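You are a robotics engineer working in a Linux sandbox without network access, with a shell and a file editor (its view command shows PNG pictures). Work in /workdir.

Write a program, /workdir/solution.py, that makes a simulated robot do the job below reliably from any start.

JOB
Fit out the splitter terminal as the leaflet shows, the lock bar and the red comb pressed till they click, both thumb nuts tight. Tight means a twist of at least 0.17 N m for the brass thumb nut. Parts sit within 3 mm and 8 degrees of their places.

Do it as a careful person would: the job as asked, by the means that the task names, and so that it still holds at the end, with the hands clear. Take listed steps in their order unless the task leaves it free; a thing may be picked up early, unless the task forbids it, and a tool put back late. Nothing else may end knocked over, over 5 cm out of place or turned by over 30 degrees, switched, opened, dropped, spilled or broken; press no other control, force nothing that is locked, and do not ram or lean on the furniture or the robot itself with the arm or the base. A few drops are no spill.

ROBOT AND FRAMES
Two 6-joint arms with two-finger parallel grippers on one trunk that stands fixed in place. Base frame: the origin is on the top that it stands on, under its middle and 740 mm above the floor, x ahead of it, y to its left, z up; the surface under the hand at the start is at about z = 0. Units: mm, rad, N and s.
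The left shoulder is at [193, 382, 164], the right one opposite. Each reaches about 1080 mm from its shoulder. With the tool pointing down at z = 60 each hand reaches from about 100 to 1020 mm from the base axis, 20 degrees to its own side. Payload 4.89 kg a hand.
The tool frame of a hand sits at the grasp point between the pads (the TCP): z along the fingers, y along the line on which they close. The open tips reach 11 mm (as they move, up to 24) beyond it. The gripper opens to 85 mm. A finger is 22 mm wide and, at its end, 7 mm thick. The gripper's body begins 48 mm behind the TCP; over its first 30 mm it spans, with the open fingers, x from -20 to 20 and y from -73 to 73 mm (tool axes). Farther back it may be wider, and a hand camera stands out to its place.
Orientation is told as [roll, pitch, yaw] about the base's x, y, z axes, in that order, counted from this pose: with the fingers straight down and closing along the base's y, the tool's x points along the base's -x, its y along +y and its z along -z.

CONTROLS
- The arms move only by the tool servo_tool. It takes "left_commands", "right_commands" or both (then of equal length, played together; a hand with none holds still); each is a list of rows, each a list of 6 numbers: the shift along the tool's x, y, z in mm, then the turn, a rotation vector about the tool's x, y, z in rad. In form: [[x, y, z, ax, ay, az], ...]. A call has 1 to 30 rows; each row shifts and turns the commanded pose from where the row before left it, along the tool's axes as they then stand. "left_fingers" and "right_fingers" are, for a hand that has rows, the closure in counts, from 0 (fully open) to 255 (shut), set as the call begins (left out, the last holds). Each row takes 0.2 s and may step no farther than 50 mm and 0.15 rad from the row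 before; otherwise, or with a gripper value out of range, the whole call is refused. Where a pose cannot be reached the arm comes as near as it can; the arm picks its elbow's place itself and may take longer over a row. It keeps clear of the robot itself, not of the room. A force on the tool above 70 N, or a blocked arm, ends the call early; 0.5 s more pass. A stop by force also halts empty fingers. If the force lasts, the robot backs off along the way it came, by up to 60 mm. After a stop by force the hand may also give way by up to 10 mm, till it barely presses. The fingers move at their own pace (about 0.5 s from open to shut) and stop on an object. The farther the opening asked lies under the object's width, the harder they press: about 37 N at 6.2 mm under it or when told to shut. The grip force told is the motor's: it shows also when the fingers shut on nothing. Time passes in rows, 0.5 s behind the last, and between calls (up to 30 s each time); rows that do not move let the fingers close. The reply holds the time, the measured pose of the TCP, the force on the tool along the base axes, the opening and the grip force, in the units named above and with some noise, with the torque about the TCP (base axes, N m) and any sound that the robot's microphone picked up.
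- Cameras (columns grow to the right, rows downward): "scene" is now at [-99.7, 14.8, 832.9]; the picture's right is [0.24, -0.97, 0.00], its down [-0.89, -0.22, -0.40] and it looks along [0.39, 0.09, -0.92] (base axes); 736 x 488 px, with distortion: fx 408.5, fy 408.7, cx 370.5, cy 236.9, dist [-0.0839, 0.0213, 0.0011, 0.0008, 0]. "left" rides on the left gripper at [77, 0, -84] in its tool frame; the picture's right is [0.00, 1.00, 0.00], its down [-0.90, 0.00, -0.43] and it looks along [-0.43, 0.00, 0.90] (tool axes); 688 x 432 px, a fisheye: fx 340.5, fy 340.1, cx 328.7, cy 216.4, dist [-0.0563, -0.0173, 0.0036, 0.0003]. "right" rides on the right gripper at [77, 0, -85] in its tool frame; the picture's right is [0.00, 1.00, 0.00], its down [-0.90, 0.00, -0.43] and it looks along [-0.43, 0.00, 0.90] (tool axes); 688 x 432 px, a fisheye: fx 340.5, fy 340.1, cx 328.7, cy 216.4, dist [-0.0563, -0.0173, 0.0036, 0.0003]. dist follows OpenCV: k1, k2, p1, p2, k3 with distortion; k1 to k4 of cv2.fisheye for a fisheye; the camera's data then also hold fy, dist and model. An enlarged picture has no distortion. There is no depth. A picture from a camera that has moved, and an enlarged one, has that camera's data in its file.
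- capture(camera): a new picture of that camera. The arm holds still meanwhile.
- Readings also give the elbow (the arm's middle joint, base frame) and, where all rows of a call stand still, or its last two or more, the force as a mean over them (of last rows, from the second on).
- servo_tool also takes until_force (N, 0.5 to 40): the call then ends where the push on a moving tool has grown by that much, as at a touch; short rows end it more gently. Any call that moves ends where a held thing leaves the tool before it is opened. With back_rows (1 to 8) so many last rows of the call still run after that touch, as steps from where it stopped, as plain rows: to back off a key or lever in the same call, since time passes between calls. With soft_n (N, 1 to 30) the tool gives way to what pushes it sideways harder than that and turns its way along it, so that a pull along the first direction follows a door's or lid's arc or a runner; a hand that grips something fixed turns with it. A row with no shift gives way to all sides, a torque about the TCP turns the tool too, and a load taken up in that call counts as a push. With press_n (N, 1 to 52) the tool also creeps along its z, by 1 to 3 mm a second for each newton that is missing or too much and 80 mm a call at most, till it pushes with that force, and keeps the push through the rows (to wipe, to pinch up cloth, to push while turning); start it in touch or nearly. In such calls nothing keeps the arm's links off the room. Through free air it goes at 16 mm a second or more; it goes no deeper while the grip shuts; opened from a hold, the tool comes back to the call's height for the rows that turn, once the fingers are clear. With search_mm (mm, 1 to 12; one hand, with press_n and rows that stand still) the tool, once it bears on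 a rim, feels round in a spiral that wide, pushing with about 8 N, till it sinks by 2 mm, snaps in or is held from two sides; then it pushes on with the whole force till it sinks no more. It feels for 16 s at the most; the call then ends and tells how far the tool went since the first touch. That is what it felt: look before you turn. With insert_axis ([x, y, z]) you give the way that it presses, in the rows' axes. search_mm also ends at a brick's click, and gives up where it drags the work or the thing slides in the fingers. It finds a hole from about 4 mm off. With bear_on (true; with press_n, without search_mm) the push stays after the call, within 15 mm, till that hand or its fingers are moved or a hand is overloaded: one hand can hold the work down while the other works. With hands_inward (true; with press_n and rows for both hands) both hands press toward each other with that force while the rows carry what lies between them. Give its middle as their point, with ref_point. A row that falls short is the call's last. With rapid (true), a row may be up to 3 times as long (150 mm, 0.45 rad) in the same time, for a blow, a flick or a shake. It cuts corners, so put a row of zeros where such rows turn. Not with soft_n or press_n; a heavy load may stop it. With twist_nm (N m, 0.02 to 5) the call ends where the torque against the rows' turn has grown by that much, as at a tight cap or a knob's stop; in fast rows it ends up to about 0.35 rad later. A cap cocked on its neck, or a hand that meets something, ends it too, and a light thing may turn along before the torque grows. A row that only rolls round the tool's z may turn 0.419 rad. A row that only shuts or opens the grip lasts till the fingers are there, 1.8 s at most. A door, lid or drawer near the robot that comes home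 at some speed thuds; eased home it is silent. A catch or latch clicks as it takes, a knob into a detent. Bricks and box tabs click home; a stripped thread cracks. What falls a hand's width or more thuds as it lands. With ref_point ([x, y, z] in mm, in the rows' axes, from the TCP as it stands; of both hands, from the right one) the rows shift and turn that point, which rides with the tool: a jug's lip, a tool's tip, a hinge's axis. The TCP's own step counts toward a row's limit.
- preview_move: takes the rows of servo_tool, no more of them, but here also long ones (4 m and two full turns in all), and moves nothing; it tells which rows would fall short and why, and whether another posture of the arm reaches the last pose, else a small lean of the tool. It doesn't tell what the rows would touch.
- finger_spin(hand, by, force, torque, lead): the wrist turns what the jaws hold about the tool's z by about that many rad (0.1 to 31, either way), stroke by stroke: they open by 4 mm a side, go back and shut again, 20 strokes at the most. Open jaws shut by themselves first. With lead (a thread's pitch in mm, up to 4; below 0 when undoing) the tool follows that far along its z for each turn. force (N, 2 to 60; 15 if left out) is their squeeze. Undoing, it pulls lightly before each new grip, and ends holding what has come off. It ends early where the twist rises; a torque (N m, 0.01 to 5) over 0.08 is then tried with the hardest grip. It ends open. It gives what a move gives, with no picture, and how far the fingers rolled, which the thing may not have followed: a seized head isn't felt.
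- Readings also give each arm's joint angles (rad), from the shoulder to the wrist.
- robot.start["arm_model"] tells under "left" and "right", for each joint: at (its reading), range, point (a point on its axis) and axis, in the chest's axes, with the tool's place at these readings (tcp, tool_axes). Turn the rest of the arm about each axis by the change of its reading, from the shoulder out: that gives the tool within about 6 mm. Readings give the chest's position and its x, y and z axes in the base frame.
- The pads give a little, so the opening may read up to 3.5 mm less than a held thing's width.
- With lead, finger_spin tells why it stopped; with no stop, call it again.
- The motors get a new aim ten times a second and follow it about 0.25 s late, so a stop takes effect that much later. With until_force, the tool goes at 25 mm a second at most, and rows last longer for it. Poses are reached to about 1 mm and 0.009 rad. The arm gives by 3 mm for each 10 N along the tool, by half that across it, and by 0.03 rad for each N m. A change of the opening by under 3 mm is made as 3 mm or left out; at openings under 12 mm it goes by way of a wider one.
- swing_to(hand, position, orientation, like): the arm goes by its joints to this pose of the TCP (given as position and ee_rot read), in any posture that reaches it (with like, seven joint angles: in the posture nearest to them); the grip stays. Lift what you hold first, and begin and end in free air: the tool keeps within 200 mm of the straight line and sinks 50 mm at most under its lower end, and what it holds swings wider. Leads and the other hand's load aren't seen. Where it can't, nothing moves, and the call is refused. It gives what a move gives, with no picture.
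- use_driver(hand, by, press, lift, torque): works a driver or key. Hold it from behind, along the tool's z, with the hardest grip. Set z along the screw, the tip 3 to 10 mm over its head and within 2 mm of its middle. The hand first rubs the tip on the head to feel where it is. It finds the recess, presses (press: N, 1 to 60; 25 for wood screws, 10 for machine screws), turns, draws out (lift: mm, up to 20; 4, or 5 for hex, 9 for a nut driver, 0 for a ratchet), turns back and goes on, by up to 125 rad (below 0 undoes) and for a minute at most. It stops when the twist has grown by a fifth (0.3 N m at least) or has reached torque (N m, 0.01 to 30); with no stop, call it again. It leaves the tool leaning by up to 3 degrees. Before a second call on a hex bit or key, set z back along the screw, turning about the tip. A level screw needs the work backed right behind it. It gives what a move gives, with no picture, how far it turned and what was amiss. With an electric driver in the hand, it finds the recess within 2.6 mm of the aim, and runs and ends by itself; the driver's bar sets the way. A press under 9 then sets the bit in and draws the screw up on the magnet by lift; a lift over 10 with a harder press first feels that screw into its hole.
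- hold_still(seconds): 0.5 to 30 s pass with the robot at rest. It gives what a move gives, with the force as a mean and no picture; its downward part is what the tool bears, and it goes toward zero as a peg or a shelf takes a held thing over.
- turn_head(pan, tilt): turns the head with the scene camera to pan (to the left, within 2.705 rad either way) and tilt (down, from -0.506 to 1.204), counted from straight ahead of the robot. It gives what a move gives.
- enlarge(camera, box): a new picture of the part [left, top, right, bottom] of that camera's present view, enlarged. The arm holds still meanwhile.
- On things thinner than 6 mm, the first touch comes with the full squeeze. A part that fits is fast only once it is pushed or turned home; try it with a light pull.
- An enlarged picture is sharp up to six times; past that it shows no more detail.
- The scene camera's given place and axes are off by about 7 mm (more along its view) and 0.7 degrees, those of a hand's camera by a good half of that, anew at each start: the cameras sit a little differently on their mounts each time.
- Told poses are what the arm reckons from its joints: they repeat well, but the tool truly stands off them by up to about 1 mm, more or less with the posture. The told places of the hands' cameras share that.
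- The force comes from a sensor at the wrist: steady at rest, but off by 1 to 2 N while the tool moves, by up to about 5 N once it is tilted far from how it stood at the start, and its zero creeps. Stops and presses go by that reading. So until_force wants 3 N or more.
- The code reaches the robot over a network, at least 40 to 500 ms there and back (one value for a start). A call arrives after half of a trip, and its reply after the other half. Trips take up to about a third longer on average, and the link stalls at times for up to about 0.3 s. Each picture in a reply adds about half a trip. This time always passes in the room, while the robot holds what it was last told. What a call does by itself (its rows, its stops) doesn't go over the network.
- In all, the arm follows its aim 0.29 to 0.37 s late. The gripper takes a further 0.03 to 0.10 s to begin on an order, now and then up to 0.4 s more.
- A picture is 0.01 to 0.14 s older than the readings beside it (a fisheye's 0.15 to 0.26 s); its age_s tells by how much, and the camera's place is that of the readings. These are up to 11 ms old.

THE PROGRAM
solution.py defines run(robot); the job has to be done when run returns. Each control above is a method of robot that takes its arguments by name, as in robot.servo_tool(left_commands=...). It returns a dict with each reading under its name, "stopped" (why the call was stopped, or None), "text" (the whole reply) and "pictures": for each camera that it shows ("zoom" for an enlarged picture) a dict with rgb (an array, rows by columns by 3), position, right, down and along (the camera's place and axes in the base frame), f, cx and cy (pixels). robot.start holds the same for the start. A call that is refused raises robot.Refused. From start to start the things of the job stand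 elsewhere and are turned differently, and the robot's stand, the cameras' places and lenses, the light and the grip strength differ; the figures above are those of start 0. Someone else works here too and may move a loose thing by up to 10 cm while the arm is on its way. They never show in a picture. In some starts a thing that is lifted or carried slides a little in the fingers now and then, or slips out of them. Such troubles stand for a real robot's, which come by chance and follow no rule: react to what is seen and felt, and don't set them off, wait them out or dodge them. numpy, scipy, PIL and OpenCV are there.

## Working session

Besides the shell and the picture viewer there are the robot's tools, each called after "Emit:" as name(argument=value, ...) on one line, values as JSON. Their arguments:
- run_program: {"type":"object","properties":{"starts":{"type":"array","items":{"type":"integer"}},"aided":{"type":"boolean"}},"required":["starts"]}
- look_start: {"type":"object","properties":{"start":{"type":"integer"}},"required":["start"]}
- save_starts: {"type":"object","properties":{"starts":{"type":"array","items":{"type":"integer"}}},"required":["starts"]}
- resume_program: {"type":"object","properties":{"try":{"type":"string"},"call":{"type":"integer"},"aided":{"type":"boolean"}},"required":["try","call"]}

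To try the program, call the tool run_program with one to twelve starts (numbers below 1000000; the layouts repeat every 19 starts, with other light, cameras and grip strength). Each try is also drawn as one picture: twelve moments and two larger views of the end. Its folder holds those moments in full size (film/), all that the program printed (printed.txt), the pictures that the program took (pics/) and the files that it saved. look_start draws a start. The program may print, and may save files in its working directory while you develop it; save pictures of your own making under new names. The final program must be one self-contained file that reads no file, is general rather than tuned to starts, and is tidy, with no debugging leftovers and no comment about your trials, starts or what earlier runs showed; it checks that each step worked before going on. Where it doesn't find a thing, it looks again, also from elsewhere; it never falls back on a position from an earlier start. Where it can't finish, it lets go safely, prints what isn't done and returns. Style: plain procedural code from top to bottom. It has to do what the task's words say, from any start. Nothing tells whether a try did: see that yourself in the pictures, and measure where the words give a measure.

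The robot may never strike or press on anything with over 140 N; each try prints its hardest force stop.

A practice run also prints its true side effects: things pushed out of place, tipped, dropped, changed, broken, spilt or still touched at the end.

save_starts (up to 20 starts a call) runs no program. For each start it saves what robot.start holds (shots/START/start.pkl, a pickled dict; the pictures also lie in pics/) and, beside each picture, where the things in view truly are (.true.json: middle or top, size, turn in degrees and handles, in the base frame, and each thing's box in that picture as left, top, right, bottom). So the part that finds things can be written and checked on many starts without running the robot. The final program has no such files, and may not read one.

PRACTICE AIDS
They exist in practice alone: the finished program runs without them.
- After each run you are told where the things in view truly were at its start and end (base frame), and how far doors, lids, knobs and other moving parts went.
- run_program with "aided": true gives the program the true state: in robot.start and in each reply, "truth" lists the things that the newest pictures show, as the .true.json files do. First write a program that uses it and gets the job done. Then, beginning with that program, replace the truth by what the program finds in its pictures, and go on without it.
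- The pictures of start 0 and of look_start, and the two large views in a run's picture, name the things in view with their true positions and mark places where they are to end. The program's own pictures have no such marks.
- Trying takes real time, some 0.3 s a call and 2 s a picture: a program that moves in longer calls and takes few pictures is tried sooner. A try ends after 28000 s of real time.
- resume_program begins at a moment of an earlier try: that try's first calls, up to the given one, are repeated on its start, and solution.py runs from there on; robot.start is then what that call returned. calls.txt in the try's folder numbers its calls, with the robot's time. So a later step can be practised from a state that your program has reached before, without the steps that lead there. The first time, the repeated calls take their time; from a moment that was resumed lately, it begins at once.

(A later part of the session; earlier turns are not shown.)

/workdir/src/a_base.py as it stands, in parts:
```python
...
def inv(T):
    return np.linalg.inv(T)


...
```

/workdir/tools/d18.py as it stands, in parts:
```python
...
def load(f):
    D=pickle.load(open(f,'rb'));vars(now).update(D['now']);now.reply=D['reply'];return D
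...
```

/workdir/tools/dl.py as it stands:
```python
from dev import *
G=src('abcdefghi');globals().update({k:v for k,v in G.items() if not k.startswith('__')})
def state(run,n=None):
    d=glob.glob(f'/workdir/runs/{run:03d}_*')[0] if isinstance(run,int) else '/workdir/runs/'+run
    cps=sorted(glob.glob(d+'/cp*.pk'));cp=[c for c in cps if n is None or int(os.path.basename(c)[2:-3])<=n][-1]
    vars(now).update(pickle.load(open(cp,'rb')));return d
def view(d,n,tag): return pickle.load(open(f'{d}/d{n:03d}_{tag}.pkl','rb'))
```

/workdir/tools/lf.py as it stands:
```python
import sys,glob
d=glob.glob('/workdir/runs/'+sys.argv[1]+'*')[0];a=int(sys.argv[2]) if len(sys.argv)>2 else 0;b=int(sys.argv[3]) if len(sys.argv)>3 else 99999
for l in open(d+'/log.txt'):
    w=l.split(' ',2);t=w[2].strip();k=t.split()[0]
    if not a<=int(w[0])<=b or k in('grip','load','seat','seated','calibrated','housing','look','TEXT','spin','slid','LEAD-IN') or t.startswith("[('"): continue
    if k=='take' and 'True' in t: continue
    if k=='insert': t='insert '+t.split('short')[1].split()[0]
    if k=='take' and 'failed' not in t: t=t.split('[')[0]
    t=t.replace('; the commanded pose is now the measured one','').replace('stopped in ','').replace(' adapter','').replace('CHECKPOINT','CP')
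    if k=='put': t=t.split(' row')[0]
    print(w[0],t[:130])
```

```bash
cd /workdir && cat src/i_seat.py dbg.py exp.py tools/exp_whole.py tools/ed.py
```

```text
# ---------------------------------------------------------------- seating a part

def seat(name, x, y, z, entry):
    """A part's place in the housing, and how far over it the part meets its guides."""
    return SimpleNamespace(name=name, pose=flat(x, y, z, np.pi / 2), entry=entry)


STEPS = ([seat("green adapter", -83, y, 14.1, 10.4) for y in (105, 63, 21, -21)]
         + [seat("blue adapter", -83, y, 14.1, 10.4) for y in (-63, -105)]
         + [seat("lock bar", -83, 0, 24, 9.3)]
         + [seat("grommet", 63.5, y, 14.3, 16.7) for y in (45, -45)]
         + [seat("drum", 0, y, 4.2, 12.6) for y in (105, -105)]
         + [seat("splitter", 0, 0, 4.2, 6.6)]
         + [seat("spacer", 0, y, 4.2, 49.7) for y in (58, -58)]
         + [seat("cassette", 0, 0, 22.2, 31.7), seat("comb", 0, 0, 24.2, 4.7), seat("cover", 0, 0, 33.2, 20.7)]
         + [seat("thumb nut", 0, y, 35.7, 18.2) for y in (58, -58)])
# How far over its seat a part may rest before it is pressed or screwed home.
PROUD = {"lock bar": 2.1, "comb": 2.6, "thumb nut": 10}
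CLICKS = ("lock bar", "comb")
TORQUE = 0.25


def sight_load(view):
    """The held part's pose in the tool frame, or None: as it was gripped, or slid down, or along."""
    gripped, notch = now.held.gripped, 1 / max(25, KINDS[now.held.name].size[0])
    slid = [gripped @ pose((0, 0, z), (0, k * notch, 0)) for z in np.arange(-9, 3.1, 0.75) for k in (0, -1, 1, -2, 2, -4, 4)]
    guesses = [(0, fit_load(view, [gripped], (0, 0), (0.5, 0.5, 0.3, 0.003, 0.003))),
               (0.05, fit_load(view, slid[::7], (0, 1), (0.3, 0.5, 1.5, 0.003, 0.005))),
               (0.12, fit_load(view, [gripped], (8, 1.5), (2, 0.7, 0.4, 0.003, 0.003))),
               (0.16, fit_load(view, slid, (2, 1), (1, 0.5, 1.5, 0.003, 0.02)))]
    _, (quality, seen) = max(guesses, key=lambda g: g[1][0] - g[0] - 0.06 * max(0, (inv(gripped) @ g[1][1])[2, 3]))
    log("  load", six_of(inv(gripped) @ seen) * np.repeat((1, 1000), 3), quality, *[(six_of(inv(gripped) @ g[1])[[0, 2, 4]] * (1, 1, 1000)).round(1).tolist() + [round(float(g[0]), 2)] for _, g in guesses])  # DEV
    return seen if quality > 0.3 else None


def sight_seat(view, step):
    """The step's seat as this picture has it. Parts in the housing and in the hand hide some of it."""
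    H = now.housing
    screens = [(KINDS[done.name], H @ done.pose) for done in now.done if done.name != "cover"]
    load = [(KINDS[now.held.name], tool(now.held.hand) @ now.held.pose)] if now.held else []
    centre = H @ flat(*step.pose[:3, 3])
    x = adjust(HOUSING, [dict(view, screens=view["screens"] + screens + load)],
               lambda v, x: inv(v["eye"]) @ centre @ twist(x) @ inv(centre) @ H,
               (1, 1, 0.7, 0.002, 0.002, 0.004), 1.5 * np.array(close_reaches(view, centre)) - (0, 0, 0, 1.5, 1.25))
    place = centre @ twist(x) @ inv(centre) @ H @ step.pose
    log("  seat", x * np.repeat((1, 1000), 3))  # DEV
    if step.name == "comb":
        tray = fit(KINDS["cassette"], dict(view, screens=view["screens"] + load), place @ flat(z=-2),
                   (1, 1, 0.3, 0.002, 0.002, 0.01), close_reaches(view, place))
        place = tray @ flat(z=2)
    return place


def view_of_seat(hand, step):
    x, y, _ = KINDS[step.name].size + 45
    return snap(hand, now.housing @ step.pose, slab(x, y, 0, step.entry + 20))


def in_seat(step, off):
    """Whether a part that is so far off its seat (a pose in the seat's frame) counts as sitting in it."""
    turn = abs(np.sin(yaw_of(off))) * KINDS[step.name].turns
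    return np.linalg.norm(off[:3, 3]) < 2.5 and off[2, 2] > np.cos(0.08) and turn < 0.08


def sits_right(hand, step):
    """Whether a picture from over the seat shows the part in it."""
    kind, view = KINDS[step.name], view_of_seat(hand, step)
    place = sight_seat(view, step)
    view = dict(view, screens=view["screens"] + [(HOUSING, place @ inv(step.pose))])
    there = fit(kind.near, view, search(kind.near, view, [place], 1.5, 0.5),
                (1, 1, 1, 0.01, 0.01, 0.01 * kind.turns + 1e-4), close_reaches(view, place))
    show("seated", view, [(kind.near, there)])  # DEV
    log("  seated", six_of(inv(place) @ there) * np.repeat((1, 1000), 3), agreement(kind.near, view, there, 2))  # DEV
    return agreement(kind.near, view, there, 2) > 0.5 and in_seat(step, inv(place) @ there)


def press_home(hand, step):
    """Press the part down with the shut fingers, harder each time, till it clicks. A part that stands
    too high is not forced. Returns whether it clicked, or else lies low and bore the whole push."""
    place, height = now.housing @ step.pose, KINDS[step.name].size[2] + tip_depth(0)
    turn = np.pi * round(yaw_of(inv(place) @ tool(hand) @ DOWN) / np.pi)
    for x in (0, 110, -110, 0) if step.name == "lock bar" else (0, 0):
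        goal = place @ flat(x, 0, height, turn) @ DOWN
        straight(hand, raised(goal, 18), width=0, rest=2, until_force=12)
        short = lower(hand, raised(goal, -5), 5) - 5
        log("touch", x, short)  # DEV
        low = now.reply["stopped"] and short < PROUD[step.name]
        for depth in (7, 5, 4, 3) if low else ():       # the arm gives by 3 mm for each 10 N
            stopped = servo(hand, [[0, 0, 1, 0, 0, 0]] * depth + STILL * 2)
            log("press", tool(hand)[2, 3] - goal[2, 3], force(hand), now.heard)  # DEV
            if stopped or now.heard:
                break
        servo(hand, [[0, 0, -6, 0, 0, 0]] * 4)
        straight(hand, raised(goal, 18))
        if now.heard or not low:
            break
    straight(hand, raised(goal, HOVER - 20))
    servo(hand, STILL, 2 * KINDS[step.name].size[1] + 14)
    return bool(low)


def screw_down(hand):
    """Run the nut down its stud till the twist reaches TORQUE, twice over. Returns whether it did."""
    tight, start = 0, tool(hand)
    for _ in range(7):
        stopped = call("finger_spin", hand=hand, by=31, force=15, torque=TORQUE, lead=1.0)["stopped"]
        log("spin", tool(hand)[:3, 3] - start[:3, 3], stopped, now.reply["fingers rolled"], now.reply["strokes"])  # DEV
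        tight = tight + 1 if stopped and "torque asked" in stopped else 0
        if tight == 2:
            return start[2, 3] - tool(hand)[2, 3] > 3
    return False


def lead_in(step):
    """Bring the held part to its seat and lower it into its guides. Returns the tool's goal, or None."""
    held, hand = now.held, now.held.hand
    flips = [F for F in (np.eye(4), flat(yaw=np.pi))
             if room_around(hand, (now.housing @ step.pose @ F @ inv(held.pose))[None], hand_balls(held.width)) > 0]
    if not flips:
        return None
    flip = min(flips, key=lambda F: abs((step.pose @ F @ inv(held.pose) @ flat(80))[1, 3]))
    goal = now.housing @ step.pose @ flip @ inv(held.pose)
    if not travel(hand, raised(goal, HOVER + 4 - step.pose[2, 3])):
        return None
    for attempt in range(4):
        if straight(hand, raised(goal, step.entry + 6), 10, rest=2) or not holding():
            return None
        view = view_of_seat(hand, step)
        seen = sight_load(view)
        show("load", view, [(KINDS[step.name].near, tool(hand) @ (held.pose if seen is None else seen))])  # DEV
        if seen is None:
            return None
        held.pose = seen
        goal = sight_seat(view, step) @ flip @ inv(held.pose)
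        straight(hand, on_grid(hand, raised(goal, step.entry + 3), held.pose[:3, 3]), rest=2)
        miss = six_of(inv(raised(goal @ held.pose, step.entry + 3)) @ tool(hand) @ held.pose) * np.repeat((1, 1000), 3)  # DEV
        lower(hand, raised(tool(hand), -round(step.entry + 6)), 10 + 3 * attempt, 2)
        short = tool(hand)[2, 3] - goal[2, 3]
        log("insert", step.name, "miss", miss[[0, 1, 5]], "short", short, force(hand), now.reply["stopped"])  # DEV
        if attempt and PROUD.get(step.name, 2.5) <= short < step.entry + 3 and holding():
            servo(hand, STILL * 3, press_n=12, search_mm=3)
            short = tool(hand)[2, 3] - goal[2, 3]
            log("search", short, (tool(hand) - goal)[:2, 3], now.reply["stopped"])  # DEV
        if short < PROUD.get(step.name, 2.5) and holding():
            return goal
    return None


def put_in(step):
    """Seat the held part, make it fast and check it. Returns whether that worked."""
    hand, width = now.held.hand, now.held.width
    if lead_in(step) is None:
        log("LEAD-IN FAILED", now.reply["stopped"], opening(hand))  # DEV
        put_aside()
        return False
    fast = step.name != "thumb nut" or screw_down(hand)
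    let_go(hand, width + (4 if step.name == "comb" else 8), HOVER + 10 - step.pose[2, 3])
    if step.name in CLICKS:
        fast = press_home(hand, step)
    if fast and (step.name == "thumb nut" or sits_right(hand, step)):
        return True
    log("NOT SEATED", fast)  # DEV
    lose(step.name, now.housing @ step.pose)
    return False


def finish_in_seat(step):
    """A part has been found in its seat: press it home if it needs that. Returns whether it is done."""
    if step.name not in CLICKS:
        return step.name != "thumb nut"
    for hand, turn in itertools.product(SIDES, (0, np.pi)):
        goal = now.housing @ step.pose @ flat(0, 0, KINDS[step.name].size[2] + tip_depth(0), turn) @ DOWN
        if (room_around(hand, goal[None], hand_balls(0)) > 0 and rest(other(hand))
                and travel(hand, raised(goal, HOVER - 20), 0)):
            return press_home(hand, step)
    return False


def fit_part(step):
    """Fetch the step's part and seat it, again and again if it gets away. Returns whether that worked."""
    now.heard, now.slack, now.failed, trusting = False, 0, [], True
    for _ in range(30):
        parts = locate(step.name)
        if not parts:
            break
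        if trusting and in_seat(step, inv(now.housing @ step.pose) @ parts[0].pose):
            trusting = finish_in_seat(step)
            log("in seat", trusting)  # DEV
            if trusting:
                strike_off(parts[0])
                return True
        elif pick_up(parts):
            now.heard, trusting = False, True
            if put_in(step):
                return True
    return False


def start_up(robot):
    now.robot, now.reply, now.held, now.parts, now.done, now.heard = robot, robot.start, None, [], [], False
    now.ghosts, now.failed, now.spoilt, now.last_seen, now.lost, now.fallen = [], [], [], {}, None, None
    now.pan, now.slack, now.furniture, now.low_ground = robot.start["head pan, tilt"][0], 0, [], []
    now.wanted = [step.name for step in STEPS]
    now.mount = {camera: np.eye(4) for camera in ("left", "right", "scene")}
    now.on_tool = {hand: inv(tool(hand)) @ told_pose(robot.start["pictures"][hand]) for hand in SIDES}
    now.wide = {camera: as_view(robot.start["pictures"][camera], camera) for camera in now.mount}

import pickle,os
np.set_printoptions(precision=2,suppress=True,linewidth=190)
DBG=SimpleNamespace(n=0,calls=0,lines=[])
def fmt(a): return '%.2f'%a if isinstance(a,float) else ' '.join(str(a).split()).replace('[ ','[').replace(": the force on the tool changed by as much as was asked; the commanded pose now lies on the row's line, as far along as the tool got",'')
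def log(*a):
    with open('log.txt','a') as f: f.write('%d %.0f '%(DBG.calls,now.reply['time_s'])+' '.join(map(fmt,a))+"\n")
def force(hand): return np.array(now.reply[hand+'_force'])
def keep(v,tag): pickle.dump({k:x for k,x in v.items() if not isinstance(k,tuple)},open(tag+'.pkl','wb'))
def show(tag,view,items):
    DBG.n+=1;im=(255*(view['rgb'][...,::-1]/255.)**.6).astype(np.uint8).copy()
    for model,T in items:
        o=edge_matches(model,view,T,5,5)
        if o:
            for (u,v),d,w in zip(o.uv-o.off[:,None]*o.normal,o.off,o.weight): cv2.circle(im,(int(u*16),int(v*16)),14,(0,255,0) if abs(d)<2 and w>.1 else (0,0,255),-1,cv2.LINE_AA,4)
    cv2.imwrite('d%03d_%s.jpg'%(DBG.calls,tag),im);keep(dict(view,items=[T for m,T in items],tools={h:tool(h) for h in SIDES}),'d%03d_%s'%(DBG.calls,tag))
_call=call
def call(control,**arguments):
    DBG.calls+=1;r=_call(control,**arguments)
    if 'heard' in r['text'] or 'sound' in r['text']: log('  TEXT',[l for l in r['text'].split('\n') if 'heard' in l or 'sound' in l])
    if r['stopped'] and 'as much as was asked' not in r['text'] and control!='finger_spin': log('  STOP',[l for l in r['text'].split('\n') if l.startswith('stopped')])
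    with open('texts.txt','a') as f: f.write('#%d %s %s\n%s\n'%(DBG.calls,control,{k:(v if 'commands' not in k else (len(v),np.sum(v,0))) for k,v in arguments.items()},r['text']))
    return r
def checkpoint():
    pickle.dump({k:v for k,v in vars(now).items() if k not in('robot',)},open('cp%03d.pk'%DBG.calls,'wb'));log('CHECKPOINT')
def restore(robot,path):
    vars(now).update(pickle.load(open(path,'rb')));now.robot=robot;now.reply={**now.reply,**robot.start};DBG.calls=int(path[-6:-3])
RESUME=''
P_DROP=0.5
_lead_in=lead_in
def lead_in(step):
    dice=np.random.default_rng([int(now.reply['time_s']*10),len(now.done)])
    if getattr(step,'dropped',0) or dice.random()>P_DROP: step.dropped=1;return _lead_in(step)
    step.dropped=1;hand=now.held.hand;big=KINDS[step.name].size[0]>35
    if dice.random()<.25: P=now.housing@step.pose@flat(*dice.normal(0,1.5,2),step.entry+dice.uniform(4,25));tilt=(0,0);yaws=[0,np.pi]
    else: P=now.housing@flat(dice.uniform(-100,60),dice.uniform(-130,130),HOVER+4+dice.uniform(0,40));tilt=dice.normal(0,.03 if big else .15,2);yaws=dice.uniform(0,6.3,20)
    for yaw in yaws:
        goal=P@flat(yaw=yaw)@pose(turn=(*tilt,0))@inv(now.held.pose)
        if room_left(hand,goal,carried_by(hand),rest_pose(other(hand)))[0]>5: break
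    if travel(hand,raised(goal,max(0,HOVER+4-P[2,3]))) and not straight(hand,goal):
        log('FORCED DROP',step.name,(inv(now.housing)@P)[:3,3])
        servo(hand,STILL,now.held.width+6);straight(hand,raised(tool(hand),25));servo(hand,STILL,now.held.width-7)
    return None
_look_round=look_round
def look_round(name,spot):
    DBG.looks=getattr(DBG,'looks',[])+[len(now.done)]
    if DBG.looks.count(len(now.done))>9: print('GAVE UP',len(now.done),name);log('GAVE UP');raise StopIteration
    return _look_round(name,spot)
def run(robot):
    try: run2(robot)
    except StopIteration: pass
def run2(robot):
    if RESUME: restore(robot,RESUME)
    else:
        start_up(robot)
        if not set_up(): print('SET-UP FAILED');return
        survey()
        log([(p.name[:7],round(p.quality*100)) for p in now.parts]);checkpoint()
    for step in STEPS[len(now.done):]:
        if not fit_part(step): log('FAILED',step.name);print('FAILED',len(now.done),step.name);break
        now.done.append(step);now.wanted.remove(step.name);checkpoint()
    else: print('DONE')
RESUME=''
def run(robot):
    if RESUME: restore(robot,RESUME)
    else:
        start_up(robot);set_up();survey()
        log([(p.name[:7],round(p.quality*100)) for p in now.parts]);checkpoint()
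    for step in STEPS[len(now.done):]:
        if not fit_part(step): log('FAILED',step.name);print('FAILED',len(now.done),step.name);break
        now.done.append(step);now.wanted.remove(step.name);checkpoint()
    else: print('DONE')
def sub(f,a,b):
    f='/workdir/src/'+f if '/' not in f else f
    s=open(f).read(); assert s.count(a)==1,(f,s.count(a),a); open(f,'w').write(s.replace(a,b))
def redef(f,name,new):
    import re
    f='/workdir/src/'+f if '/' not in f else f
    s=open(f).read(); m=re.search(r'^def %s\(.*?(?=^\n\n\S|\Z)'%name,s,re.S|re.M); assert m,name
    open(f,'w').write(s[:m.start()]+new.strip('\n')+'\n'+s[m.end():])
```

```bash
cd /workdir && cp -r src tools/src_030 && for r in runs/02[2-9]* runs/030*; do echo "$(basename $r) snaps=$(grep -c 'TEXT.*snap' $r/log.txt) touches=$(grep -c ' touch ' $r/log.txt) $(head -c 60 $r/printed.txt | tr '\n' ' ')"; done; grep -n -E "touch|press|TEXT" runs/027_start36/log.txt | head -20; cat tools/ls.py; cat tools/d27.py | head -30
```

```text
022_start19 snaps=2 touches=2 FAILED 18 thumb nut 
022_start20 snaps=2 touches=2 FAILED 18 thumb nut 
022_start21 snaps=2 touches=2 DONE 
022_start22 snaps=1 touches=1 FAILED 11 splitter 
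023_start19 snaps=0 touches=0 [ 0.8   0.29  9.5   3.02 19.   -2.01] [1.  0.9 0.5] 5.600000
024_start19 snaps= touches= [8.71 1.85 9.57 3.   2.05 4.98] [-1.  -4.1  8.2] 16.89999999
025_start19 snaps= touches= [ 0.08 -0.17 79.4  -0.    0.   -0.  ] [0.9 0.2 0.5] 12.89999
026_start23 snaps=2 touches=2 FAILED 18 thumb nut 
026_start24 snaps=2 touches=2 DONE 
026_start25 snaps=0 touches=0 FAILED 3 green adapter 
026_start26 snaps=2 touches=2 DONE 
026_start27 snaps=1 touches=4 FAILED 6 lock bar 
026_start28 snaps=2 touches=2 DONE 
027_start25 snaps=2 touches=2 DONE 
027_start29 snaps=2 touches=2 FAILED 16 cover 
027_start30 snaps=1 touches=1 FAILED 15 comb 
027_start31 snaps=1 touches=1 FAILED 8 grommet 
027_start32 snaps=2 touches=2 DONE 
027_start33 snaps=2 touches=2 DONE 
027_start34 snaps=1 touches=1 FAILED 15 comb 
027_start35 snaps=1 touches=1 FAILED 8 grommet 
027_start36 snaps=1 touches=1 FAILED 13 spacer 
027_start37 snaps=0 touches=0 FAILED 6 lock bar 
028_start19 snaps=0 touches=0 0 ['green adapter', 'blue adapter', 'thumb nut', 'spacer', '
028_start21 snaps=1 touches=1 9 ['drum', 'splitter', 'spacer', 'comb', 'thumb nut', 'thumb
028_start23 snaps=1 touches=1 14 ['cassette', 'comb', 'cover', 'thumb nut', 'thumb nut'] 
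028_start24 snaps=0 touches=0 5 ['blue adapter', 'lock bar', 'splitter', 'comb', 'thumb nu
028_start28 snaps=0 touches=0 6 ['lock bar', 'grommet', 'thumb nut', 'cover', 'thumb nut',
028_start32 snaps=1 touches=1 15 ['comb', 'cover', 'thumb nut', 'thumb nut'] 
029_start34 snaps=0 touches=0 FAILED 6 lock bar 
029_start35 snaps=0 touches=0 FAILED 2 green adapter 
030_start34 snaps=1 touches=5 DONE 
030_start35 snaps=1 touches=1 FAILED 14 cassette 
030_start36 snaps=1 touches=5 DONE 
030_start37 snaps=1 touches=1 GAVE UP 13 spacer 
74:194 336 touch 0 3.54
75:195 338 press 2.94 [-4.6 -2.4 17.2] False
76:196 340 press 2.74 [-7.5 -4.7 31.3] False
77:197 342 TEXT ['heard: snap']
79:197 342 press -0.96 [-1.7 0.7 2.2] True
# one line per step
import sys,glob,re
def nums(s): return [float(x) for x in re.findall(r'-?\d+\.?\d*(?:e-?\d+)?',s)]
N='g1 g2 g3 g4 b1 b2 bar gr1 gr2 dr1 dr2 spl sp1 sp2 cas comb cov n1 n2 end'.split()
for d in sorted(glob.glob('/workdir/runs/'+sys.argv[1]+'*')):
    print('==',d.split('/')[-1]);k=-1;out=[];first=0
    def flush():
        if out and (len(sys.argv)>2 or any(not o.startswith('i') for o in out) or len(out)>1): print(' ',N[k] if k>=0 else 'set',first,' '.join(out)[:700])
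        out.clear()
    for l in open(d+'/log.txt'):
        w=l.split(' ',2);t=w[2].strip();c=t.split()[0];v=nums(t)
        if c=='CHECKPOINT': flush();k+=1;first=w[0]
        elif c=='FORCED': out.append('DROP')
        elif c=='fallen': out.append('F%s(q%.2f %.0f,%.0f,%.0f t%.1f)'%(w[0],v[1],*v[2:6]))
        elif c=='choice': out.append('C(w%.0f c%.0f l%.1f%s)'%(v[0],v[2],v[3],' p%.1f s%d'%tuple(v[4:6]) if v[4] or v[5] else ''))
        elif t.startswith('take failed'): out.append('TF(s%.1f w%.1f)'%tuple(v[:2]))
        elif t.startswith('put down'): out.append('pd%.1f'%v[2])
        elif c=='slide': out.append('slide')
        elif c=='insert': out.append('i%.1f'%float(t.split('short ')[1].split()[0]))
        elif c=='search': out.append('S%.1f'%v[0])
        elif c=='LEAD-IN' and out[-1:]!=['DROP']: out.append('LF'+w[0])
        elif c=='seated' and (v[6]<.6 or max(map(abs,v[:3]))>1.8): out.append('seated(q%.2f %.1f)'%(v[6],max(map(abs,v[:3]))))
        elif c=='touch' and v[1]>1: out.append('touch%.1f'%v[1])
        elif c=='press' and v[3]>45: out.append('press%.0fN'%v[3])
        elif c=='calibrated' and (v[0]<4 or v[-1]>2.5): out.append('cal%d/%.1f'%(v[0],v[-1]))
        elif c=='housing' and v[0]<.5: out.append(t)
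        elif c=='STOP' and 'sank' not in t: out.append('SLIP' if 'left the tool' in t else t[:90])
        elif c=='TEXT' and 'snap' not in t: out.append(t[5:40])
        elif t.startswith("[('"):
            q=re.findall(r"\('([a-z ]+)', (\d+)",t)
            if len(q)!=19: out.append('found%d'%len(q))
        elif c in('no','not','NOT','in','FAILED','GAVE','moved','by'): out.append(t.split('[')[0].strip().replace(' ','_')[:22])
    flush()
from d18 import *
from d23 import prep,tell
def why(p):
    ways=grips(p.name,p.pose);blocks=obstacles(p);best=[]
    for opened in {(w.width,w.open) for w in ways}:
        some=[w for w in ways if (w.width,w.open)==opened];poses=np.array([p.pose@w.tool for w in some])
        gaps=np.min([clearance(poses@flat(z=-back),hand_balls(width),blocks) for back,width in ((0,opened[0]),(0,opened[1]),(12,opened[1]),(25,opened[1]))],0)
        ok=(clearance(poses,hand_balls(opened[0]),[BENCH])>.5)&(poses[:,2,2]<-.57)
        if not ok.any(): print('   ',opened,'none clear of bench');continue
        k=np.where(ok,gaps,-99).argmax();g=[clearance(poses[k][None],hand_balls(opened[1]),[b])[0] for b in blocks];j=np.argmin(g)
        print('   ',opened,len(some),'best gap %.1f'%gaps[k],'cost %.0f'%some[k].cost,'block',(inv(now.housing)@inv(blocks[j][0]))[:3,3],blocks[j][1],'room',[room_around(h,poses[k][None],hand_balls(opened[1]))[0].round() for h in SIDES])
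if __name__=='__main__':
  ims=[]
  for tag in sys.argv[1:]:
    f='/workdir/runs/028_start%s/drop%s.pk'%tuple(tag.split('.'));D=load(f);prep();p=pickle.load(open(f.replace('drop','found'),'rb'));now.parts.append(p)
    print(tag,p.name,(inv(now.housing)@p.pose)[:3,3]);why(p);v=D['views'][0];c=p.pose[:3,3]
    M=crop(v,c,max(50,KINDS[p.name].size[0]*1.4),300);ims.append(label(cv2.warpAffine(canvas(v,.6),M,(300,300)),tag))
  sheet(ims,5,'../v/a.png')grep: runs/024_start19/log.txt: No such file or directory
grep: runs/024_start19/log.txt: No such file or directory
grep: runs/025_start19/log.txt: No such file or directory
grep: runs/025_start19/log.txt: No such file or directory
```

```bash
cd /workdir && python tools/lf.py 030_start37 660 760; ls runs/030_start37 | grep -E "^cp" | tail -3;  ls runs/030_start34 | grep -E "^cp" | tr '\n' ' '; ls runs/030_start35 | grep -E "^cp" | tail -2; python tools/lf.py 030_start34 340 520 | cut -c1-150
```

```text
664 FORCED DROP spacer [-72.26 115.52 87.9 ]
681 fallen spacer 3 0.60 [16.57 71.6 4.48] tilt 0.01 off 98.77
691 fallen spacer 3 0.71 [16.33 71.74 4.46] tilt 0.00 off 0.28
691 choice right 16.00 24.00 26.13 lean 0.15 0 0
698 take spacer right False short 1.29 width 2.00 0.00 
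698 take failed spacer 1.29 2.00 None
711 fallen spacer 3 0.42 [-71.41 151. 5.52] tilt 1.47 off 118.23
711 choice right 16.00 30.00 19.32 lean 0.45 0 0
719 take spacer right False short 1.12 width 15.60 28.00 
722 put down [180.91 -170.15] -0.00 True
739 insert 7.59
743 insert 7.54
744 STOP ['row 3 (right hand): it sank and bears again, or is held from two sides']
744 search 7.64 [0.33 1.35] row 3 (right hand): it sank and bears again, or is held from two sides
748 insert 7.43
749 search 7.43 [-0.47 0.24] None
753 insert 6.79
754 STOP ['row 3 (right hand): it sank and bears again, or is held from two sides']
754 search 7.39 [-0.8 0.65] row 3 (right hand): it sank and bears again, or is held from two sides
757 put down [445.27 -69.68] 0.00 True
cp589.pk
cp653.pk
cp787.pk
cp038.pk cp095.pk cp1011.pk cp1110.pk cp112.pk cp1132.pk cp130.pk cp147.pk cp204.pk cp328.pk cp441.pk cp458.pk cp519.pk cp537.pk cp554.pk cp611.pk cp727.pk cp744.pk cp773.pk cp983.pk cp631.pk
cp661.pk
354 fallen lock bar 3 0.82 [-91.85 -94.6 25.34] tilt 0.16 off 20.70
354 choice right 12 26 9.69 lean 0.16 0 0
360 take lock bar right False short 0.41 width 12.00 50.70 
364 put down [444.23 -120.13] 2.40 True
375 STOP ['row 4 (right hand): the held thing left the tool']
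375 take failed lock bar 0.39 3.90 row 4 (right hand): the held thing left the tool
386 fallen lock bar 3 0.83 [108.91 -53.96 0.61] tilt 0.03 off 4.52
400 insert 2.23
404 insert -0.72
408 touch 0 -1.16
409 press -1.56 [-4.3 -3.5 20.6] False
410 press -1.76 [-7.5 -6.8 35. ] False
411 press -1.86 [-9. -8.3 43.8] False
412 press -1.86 [-10.4 -9.8 52.1] False
416 touch 110 -1.27
417 press -1.77 [-3.7 -4.1 19. ] False
418 press -1.87 [-5.6 -6.7 30. ] False
419 press -1.97 [-7.2 -9.2 40.4] False
420 press -1.97 [-8.7 -11.1 48.1] False
424 touch -110 -1.24
425 press -1.64 [-6.1 -3.1 21.8] False
426 press -1.84 [-8.9 -4.7 33.7] False
427 press -1.84 [-11.9 -6.5 46. ] False
428 press -1.94 [-13.8 -7.3 54.8] False
432 touch 0 -1.36
433 press -1.86 [-4.7 -3.8 21.2] False
434 press -1.96 [-7.3 -5.9 32.4] False
435 press -2.06 [-9.7 -4.9 43.4] False
436 press -2.06 [-11.3 -6.1 52. ] False
441 CP
455 insert -0.27
458 CP
462 not there grommet [396.56 106.29]
462 moved grommet [396.56 106.29] [396.56 106.29]
473 FORCED DROP grommet [29. -117.29 101.29]
489 fallen grommet 3 0.64 [42.05 -91.46 16.52] tilt 1.55 off 27.95
489 choice left 14.00 28.00 34.94 lean 0.58 0 0
496 take grommet left False short 0.76 width 14.00 50.60 
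499 put down [456.8 -145.31] 1.90 True
516 insert -0.48
519 CP
```

```bash
cd /workdir && cat tools/d18.py | head -30; cat tools/dev.py | head -40; cat tools/d23.py | head -12; python tools/ls.py 030_start37; python tools/ls.py 030_start36; python tools/ls.py 030_start35
```

```text
from dl import *
def drops(pat='028'):
    return sorted(glob.glob('/workdir/runs/%s*/drop*.pk'%pat))
def load(f):
    D=pickle.load(open(f,'rb'));vars(now).update(D['now']);now.reply=D['reply'];return D
def crop(view,c,r,size=260):
    uv=shown(view,np.eye(4),[c])[0];z=zoom(view,pose(c))*r
    M=np.array([[size/2/z,0,size/2-uv[0]*size/2/z],[0,size/2/z,size/2-uv[1]*size/2/z]]);return M
if __name__=='__main__':
  ims=[]
  for f in drops(sys.argv[1]):
    D=load(f);v=D['views'][0];c=np.r_[D['released'][:2,3],12]
    im=cv2.warpAffine(canvas(v),crop(v,c,75),(260,260),flags=cv2.INTER_CUBIC)
    ims.append(label(im,f.split('start')[1][:-3].replace('/drop','.')+' '+D['name']+' %d'%len(D['views'])))
  print(len(ims),v['rgb'].shape,zoom(v,pose(c)))
  sheet(ims[:20],5,'../v/a.png');sheet(ims[20:],5,'../v/b.png')
def truth_of(D):
    key={'green adapter':'green dup','blue adapter':'blue dup','cassette':'splice cass'}.get(D['name'],D['name'])
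    ts=[t for t in D['truth'] if key in t['name'] and not any(np.linalg.norm((now.housing@s.pose)[:2,3]-t['centre'][:2])<3 for s in now.done if s.name==D['name'])]
    return min(ts,key=lambda t:np.hypot(*(np.array(t['centre'][:2])-D['released'][:2,3]))) if ts else None
import sys,glob,pickle,json,time,os
def src(*names):
    g={}
    for f in sorted(glob.glob('/workdir/src/*.py')):
        if not names or os.path.basename(f)[0] in names[0]: exec(compile(open(f).read(),f,'exec'),g)
    return g
import numpy as np,cv2
np.set_printoptions(precision=2,suppress=True,linewidth=170)
def loadpic(f):
    f=f.replace('.png','').replace('.json','')
    p=json.load(open(f+'.json')); p['rgb']=cv2.imread(f+'.png')[...,::-1].copy(); return p
def canvas(view,g=.6,sc=1):
    im=(255*(view['rgb'][...,::-1]/255.)**g).astype(np.uint8); return cv2.resize(im,None,fx=sc,fy=sc,interpolation=cv2.INTER_CUBIC)
def paint(G,im,model,view,T,sc=1,within=1.2):
    o=G['edge_matches'](model,view,T,2.5*within,4)
    if not o: return im
    for (u,v),d,w in zip(o.uv-o.off[:,None]*o.normal,o.off,o.weight): cv2.circle(im,(int(((u+.5)*sc-.5)*16),int(((v+.5)*sc-.5)*16)),12,(0,255,0) if abs(d)<within and w>.1 else (0,0,255),-1,cv2.LINE_AA,4)
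    return im
def sheet(ims,cols,name,size=None):
    if size: ims=[cv2.resize(i,(size,int(size*i.shape[0]/i.shape[1])),interpolation=cv2.INTER_AREA) for i in ims]
    h=max(i.shape[0] for i in ims);w=max(i.shape[1] for i in ims);M=np.zeros((h*((len(ims)+cols-1)//cols),w*cols,3),np.uint8)
    for k,i in enumerate(ims): M[h*(k//cols):h*(k//cols)+i.shape[0],w*(k%cols):w*(k%cols)+i.shape[1]]=i
    cv2.imwrite(name,M)
def label(im,t,at=(3,14),c=(0,255,255)): cv2.putText(im,str(t),(int(at[0]),int(at[1])),0,.45,c,1,cv2.LINE_AA); return im
from dl import *
def prep():
    now.pan=0;now.slack=0;now.failed=[];now.ghosts=[];now.spoilt=[]
def tell(p):
    t0=time.time();o=choose_grip([p]);t1=time.time()
    if not o: return 'NONE %.0fs'%(t1-t0)
    g=o.grip;now.slack,now.pan=o.slack,o.pan;T=p.pose@g.tool
    s='%s w%.0f o%.0f plain %d cost %.0f lean %.2f pan %.1f slack %d'%(g.hand,g.width,g.open,g.plain,o.cost,np.arccos(-T[2,2]),o.pan,o.slack)
    if not g.plain:
        pl=next_place(p,g)
        s+=' NO PLACE' if pl is None else ' -> %s tilt %.2f'%(pl[:3,3].round(),np.arccos(np.clip(pl[2,2],-1,1)))
    now.slack=now.pan=0
== 030_start37
  set 0 by_edges_{'lock_bar'}
  g2 55 DROP F82(q0.85 15,-82,5 t0.0) C(w34 c20 l0.0) pd1.1 i-0.1
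  g3 110 DROP F139(q0.77 38,-57,5 t0.0) F148(q0.83 38,-57,5 t0.0) C(w34 c28 l0.1) TF(s0.8 w21.1) F165(q0.85 18,-80,5 t0.0) C(w27 c25 l0.0) pd1.1 i0.1
  g4 193 C(w27 c20 l0.5) pd-0.2 DROP F234(q0.89 -43,-107,5 t0.0) C(w34 c19 l0.0) pd0.8 i0.4
  b2 282 DROP ['heard: thud'] LF297 F311(q0.76 21,19,9 t0.3) C(w34 c18 l0.3) pd0.2 i0.5
  bar 340 C(w0 c69 l0.2) slide DROP F376(q0.85 43,-63,49 t2.7) C(w0 c125 l0.4) no_place_lock_bar C(w0 c137 l0.4) no_place_lock_bar C(w0 c149 l0.4) no_place_lock_bar C(w0 c161 l0.4) no_place_lock_bar C(w0 c173 l0.4) no_place_lock_bar C(w0 c185 l0.4) no_place_lock_bar C(w0 c197 l0.4) no_place_lock_bar C(w12 c205 l0.6) pd18.0 F397(q0.89 110,-79,0 t0.0) i1.0
  gr2 438 moved_grommet i-0.8
  dr2 476 DROP F503(q0.33 -50,80,33 t2.7) by_edges_{'drum'} F519(q0.40 -49,80,34 t2.7) F528(q0.46 -49,79,34 t2.8) F539(q0.45 -49,80,34 t2.7) C(w52 c110 l0.3) pd-1.3 F560(q0.59 -164,51,23 t1.4) C(w52 c38 l0.4) pd-0.0 i-0.0
  spl 589 DROP F617(q0.72 -0,-4,9 t0.1) C(w46 c12 l0.1) pd2.6 F637(q0.72 -166,-0,1 t0.1) i0.6
  sp1 653 DROP F681(q0.60 17,72,4 t0.0) F691(q0.71 16,72,4 t0.0) C(w16 c26 l0.1) TF(s1.3 w2.0) F711(q0.42 -71,151,6 t1.5) C(w16 c19 l0.5) pd-0.0 i7.6 i7.5 S7.6 i7.4 S7.4 i6.8 S7.4 LF754 pd0.0 F770(q0.64 110,49,1 t0.0) i-0.2
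  sp2 787 C(w0 c72 l0.2) not_there_spacer moved_spacer F807(q0.43 35,-151,12 t2.1) by_edges_{'spacer'} no_grip F824(q0.55 -122,-407,17 t2.4) F834(q0.29 -26,-299,11 t2.0) C(w0 c72 l0.2) not_there_spacer moved_spacer F855(q0.43 -72,-151,3 t1.6) by_edges_{'spacer'} C(w16 c36 l0.8) not_there_spacer moved_spacer F874(q0.33 27,141,7 t1.6) by_edges_{'spacer'} no_grip F890(q0.38 39,-154,3 t1.1) C(w0 c84 l0.2) not_there_spacer moved_spacer F910(q0.33 37,-149,6 t1.6) by_edges_{'spacer'} no_grip F923(q0.10 -187,543,12 t1.0) by_edges_{'spacer'} no_grip F939(q0.16 143,97,4 t1.5) by_edges_{'spacer'} C(w0 c85 l0.2) not_there_spacer moved_spacer F959(q0.47 40,-152,5 t1.7) C(w0 c157 l0.3) GAVE_UP
== 030_start36
  g1 38 DROP F66(q0.87 23,-5,5 t0.0) C(w27 c13 l0.0) pd0.7 i-0.2
  g4 130 C(w34 c26 l0.6) pd-0.4 i0.0
  b1 159 DROP F186(q0.84 -57,-71,5 t0.1) C(w34 c22 l0.1) pd1.0 i9.2 i9.2 S-0.5
  b2 219 C(w27 c12 l0.1) pd0.0 i0.1
  bar 251 DROP F278(q0.84 -52,0,14 t3.1) C(w0 c126 l0.0) no_place_lock_bar C(w0 c138 l0.0) no_place_lock_bar C(w0 c150 l0.0) no_place_lock_bar C(w0 c162 l0.0) no_place_lock_bar C(w0 c174 l0.0) no_place_lock_bar C(w0 c187 l0.0) no_place_lock_bar C(w0 c199 l0.0) no_place_lock_bar C(w0 c211 l0.0) no_place_lock_bar C(w0 c223 l0.0) no_place_lock_bar C(w0 c235 l0.0) slide F295(q0.82 -52,-23,4 t0.0) F306(q0.91 -53,-1,5 t0.0) C(w12 c30 l0.0) pd0.8 i-0.3 press51N press46N press46N press55N press50N
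  gr1 369 DROP F397(q0.68 -32,2,12 t1.6) C(w24 c40 l0.5) pd-0.1 F418(q0.85 -153,-2,1 t0.0) i-0.4
  gr2 434 i11.4 i-0.6
  dr1 456 DROP F483(q0.91 -1,106,5 t0.0) in_seat_True
  dr2 483 C(w52 c22 l0.5) pd-0.1 i0.1
  spl 514 DROP F541(q0.60 18,17,11 t0.0) C(w46 c16 l0.0) pd2.8 F562(q0.68 121,-0,1 t0.1) i-0.1
  sp1 579 DROP F607(q0.68 -1,58,5 t0.0) in_seat_True
  sp2 607 C(w0 c71 l0.2) not_there_spacer moved_spacer F620(q0.42 27,-141,4 t1.5) C(w16 c19 l0.5) pd-0.3 DROP F668(q0.81 -0,58,6 t0.0) F678(q0.64 -0,59,5 t0.0) C(w16 c55 l0.1) pd1.3 i-0.6
  cas 707 C(w56 c14 l0.0) pd0.0 DROP F746(q0.79 4,-91,27 t0.1) C(w56 c13 l0.1) pd0.7 i-0.6
  comb 775 DROP F802(q0.69 -43,-85,17 t1.6) C(w8 c87 l0.0) pd0.5 F826(q0.78 -166,-75,8 t3.1) C(w24 c104 l0.6) pd-0.4 F846(q0.76 -167,-74,21 t1.6) C(w24 c39 l0.6) pd-0.8 i0.7
  cov 884 DROP F913(q0.56 46,-15,32 t0.0) C(w12 c14 l0.0) pd1.2 i-0.8
  n1 943 DROP F970(q0.79 -114,-3,27 t2.0) F979(q0.81 -114,-3,26 t2.0) C(w24 c71 l0.4) pd-2.3 F999(q0.82 -177,-1,6 t0.9) C(w24 c34 l0.1) pd0.3 i6.8
== 030_start35
  set 0 by_edges_{'grommet'}
  g1 38 TF(s0.7 w19.1) F57(q0.78 -70,241,0 t0.0) DROP F85(q0.81 -7,81,4 t0.0) C(w27 c18 l0.0) pd0.3 i-0.3
  g2 115 i9.6 i-0.1
  g4 153 C(w27 c18 l0.5) pd-0.2 DROP F192(q0.69 -22,112,18 t1.6) C(w34 c55 l0.6) pd-0.1 i-0.1
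  b1 222 DROP ['heard: thud'] LF236 F249(q0.85 -49,64,4 t0.0) C(w34 c23 l0.0) pd0.3 i-0.2
  b2 278 C(w34 c20 l0.3) pd0.1 DROP F316(q0.79 -43,-104,5 t0.0) C(w27 c16 l0.0) pd1.1 i-0.3
  gr2 388 C(w24 c81 l0.1 p-1.3 s0) pd-0.1 C(w24 c21 l0.3) pd-0.2 i-0.3
  dr2 450 DROP F478(q0.78 -36,-75,24 t3.1) C(w52 c111 l0.6) pd0.4 F501(q0.72 -178,-46,23 t1.4) C(w52 c35 l0.4) pd-0.1 i-0.1
  spl 532 DROP F560(q0.64 -27,80,20 t0.3) C(w46 c14 l0.3) pd1.4 i0.0
  sp1 589 C(w16 c13 l0.1) pd-0.1 DROP F631(q0.67 0,57,4 t0.0) in_seat_True
  sp2 631 C(w16 c21 l0.3) pd-0.3 i-0.3
  cas 661 C(w56 c23 l0.1) pd-0.0 DROP F701(q0.77 -40,12,13 t0.3) C(w0 c125 l0.3) no_place_cassette C(w0 c137 l0.3) no_place_cassette C(w0 c149 l0.3) no_place_cassette C(w0 c161 l0.3) no_place_cassette C(w0 c174 l0.3) no_place_cassette C(w0 c186 l0.3) no_place_cassette C(w0 c198 l0.3) no_place_cassette C(w0 c210 l0.3) no_place_cassette C(w0 c222 l0.3) no_place_cassette C(w0 c234 l0.3) no_place_cassette C(w0 c246 l0.3) no_place_cassette C(w0 c258 l0.3) no_place_cassette C(w0 c270 l0.3) no_place_cassette C(w0 c282 l0.3) no_place_cassette C(w0 c294 l0.3) no_place_cassette C(w0 c307 l0.3) no_place_cassette C(w0 c319 l0.3) no_place_cassette C(w0 c331 l0.3) no_place_cassette C(w0 c343 l0.3) no_place_cassette
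```

```bash
cd /workdir && cat tools/dl.py; cat > tools/d28.py <<'E'
from dl import *
import re
for r in sorted(glob.glob('/workdir/runs/02[67]_*'))+sorted(glob.glob('/workdir/runs/030_*')):
    cps=sorted(glob.glob(r+'/cp*.pk'),key=lambda f:int(re.findall(r'cp(\d+)',f)[0]))
    if not cps: continue
    D=pickle.load(open(cps[0],'rb'))
    print(r[-11:],len(D['parts']),[((inv(D['housing'])@p.pose)[:2,3].round().astype(int).tolist(),round(float(p.quality),2)) for p in D['parts'] if p.name=='spacer'])
for r in ('030_start36','030_start37'):
  for f in sorted(glob.glob('/workdir/runs/'+r+'/cp*.pk'),key=lambda f:int(re.findall(r'cp(\d+)',f)[0]))[:15]:
    D=pickle.load(open(f,'rb'))
    print(f[-17:],len(D['done']),[((inv(D['housing'])@p.pose)[:2,3].round().astype(int).tolist(),round(float(p.quality),2)) for p in D['parts'] if p.name=='spacer'])
E
cd tools && python d28.py
```

```text
from dev import *
G=src('abcdefghi');globals().update({k:v for k,v in G.items() if not k.startswith('__')})
def state(run,n=None):
    d=glob.glob(f'/workdir/runs/{run:03d}_*')[0] if isinstance(run,int) else '/workdir/runs/'+run
    cps=sorted(glob.glob(d+'/cp*.pk'));cp=[c for c in cps if n is None or int(os.path.basename(c)[2:-3])<=n][-1]
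    vars(now).update(pickle.load(open(cp,'rb')));return d
def view(d,n,tag): return pickle.load(open(f'{d}/d{n:03d}_{tag}.pkl','rb'))
026_start23 19 [([-40, -328], 0.68), ([160, -350], 0.64)]
026_start24 19 [([-169, -161], 0.9), ([28, -492], 0.67)]
026_start25 19 [([-222, -5], 0.95), ([-169, -148], 0.86)]
026_start26 19 [([-108, -213], 0.75), ([-126, -285], 0.73)]
026_start27 19 [([138, -273], 0.78), ([27, -440], 0.64)]
026_start28 19 [([-199, -137], 0.66), ([248, -271], 0.61)]
027_start25 19 [([-169, -148], 0.89), ([-222, -5], 0.87)]
027_start29 19 [([-91, -314], 0.72), ([-154, -201], 0.64)]
027_start30 19 [([-207, -11], 0.82), ([16, -148], 0.65)]
027_start31 19 [([19, -303], 0.78), ([-216, -149], 0.66)]
027_start32 19 [([139, -394], 0.84), ([-15, -535], 0.81)]
027_start33 19 [([-136, -130], 0.94), ([-54, -395], 0.69)]
027_start34 19 [([-196, -23], 0.92), ([83, -420], 0.78)]
027_start35 19 [([-96, -444], 0.69), ([235, -320], 0.66)]
027_start36 19 [([98, 93], 0.87), ([-122, -348], 0.73)]
027_start37 19 [([130, -280], 0.71), ([-140, -236], 0.67)]
030_start34 19 [([-196, -23], 0.92), ([83, -420], 0.78)]
030_start35 19 [([-96, -444], 0.75), ([235, -321], 0.67)]
030_start36 19 [([98, 94], 0.86), ([18, -146], 0.78)]
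030_start37 19 [([130, -280], 0.77), ([-140, -236], 0.7)]
_start36/cp038.pk 0 [([98, 94], 0.86), ([18, -146], 0.78)]
_start36/cp095.pk 1 [([98, 94], 0.85), ([18, -146], 0.78)]
_start36/cp112.pk 2 [([98, 94], 0.85), ([18, -146], 0.78)]
_start36/cp130.pk 3 [([98, 94], 0.85), ([18, -146], 0.78)]
_start36/cp159.pk 4 [([98, 94], 0.85), ([18, -146], 0.78)]
_start36/cp219.pk 5 [([98, 94], 0.85), ([18, -146], 0.78)]
_start36/cp251.pk 6 [([98, 94], 0.85), ([18, -146], 0.78)]
_start36/cp369.pk 7 [([98, 94], 0.85), ([18, -146], 0.78)]
_start36/cp434.pk 8 [([98, 95], 0.86), ([18, -146], 0.78)]
_start36/cp456.pk 9 [([98, 95], 0.86), ([18, -146], 0.78)]
_start36/cp483.pk 10 [([98, 94], 0.61), ([18, -146], 0.78)]
_start36/cp514.pk 11 [([98, 94], 0.61), ([18, -146], 0.78)]
_start36/cp579.pk 12 [([98, 95], 0.84), ([18, -146], 0.78)]
_start36/cp607.pk 13 [([18, -146], 0.78)]
_start36/cp707.pk 14 []
_start37/cp038.pk 0 [([130, -280], 0.77), ([-140, -236], 0.7)]
_start37/cp055.pk 1 [([130, -280], 0.77), ([-140, -236], 0.7)]
_start37/cp110.pk 2 [([129, -281], 0.83), ([-140, -236], 0.7)]
_start37/cp193.pk 3 [([128, -281], 0.79), ([-140, -236], 0.7)]
_start37/cp264.pk 4 [([128, -281], 0.79), ([-140, -236], 0.7)]
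_start37/cp282.pk 5 [([128, -281], 0.79), ([-140, -236], 0.7)]
_start37/cp340.pk 6 [([128, -281], 0.79), ([-140, -236], 0.7)]
_start37/cp421.pk 7 [([128, -281], 0.79), ([-140, -236], 0.7)]
_start37/cp438.pk 8 [([128, -281], 0.79), ([-140, -236], 0.7)]
_start37/cp459.pk 9 [([128, -281], 0.79), ([-140, -236], 0.7)]
_start37/cp476.pk 10 [([128, -281], 0.79), ([-140, -236], 0.7)]
_start37/cp589.pk 11 [([130, -280], 0.71), ([-140, -236], 0.71)]
_start37/cp653.pk 12 [([130, -280], 0.71), ([-140, -236], 0.71)]
_start37/cp787.pk 13 []
```

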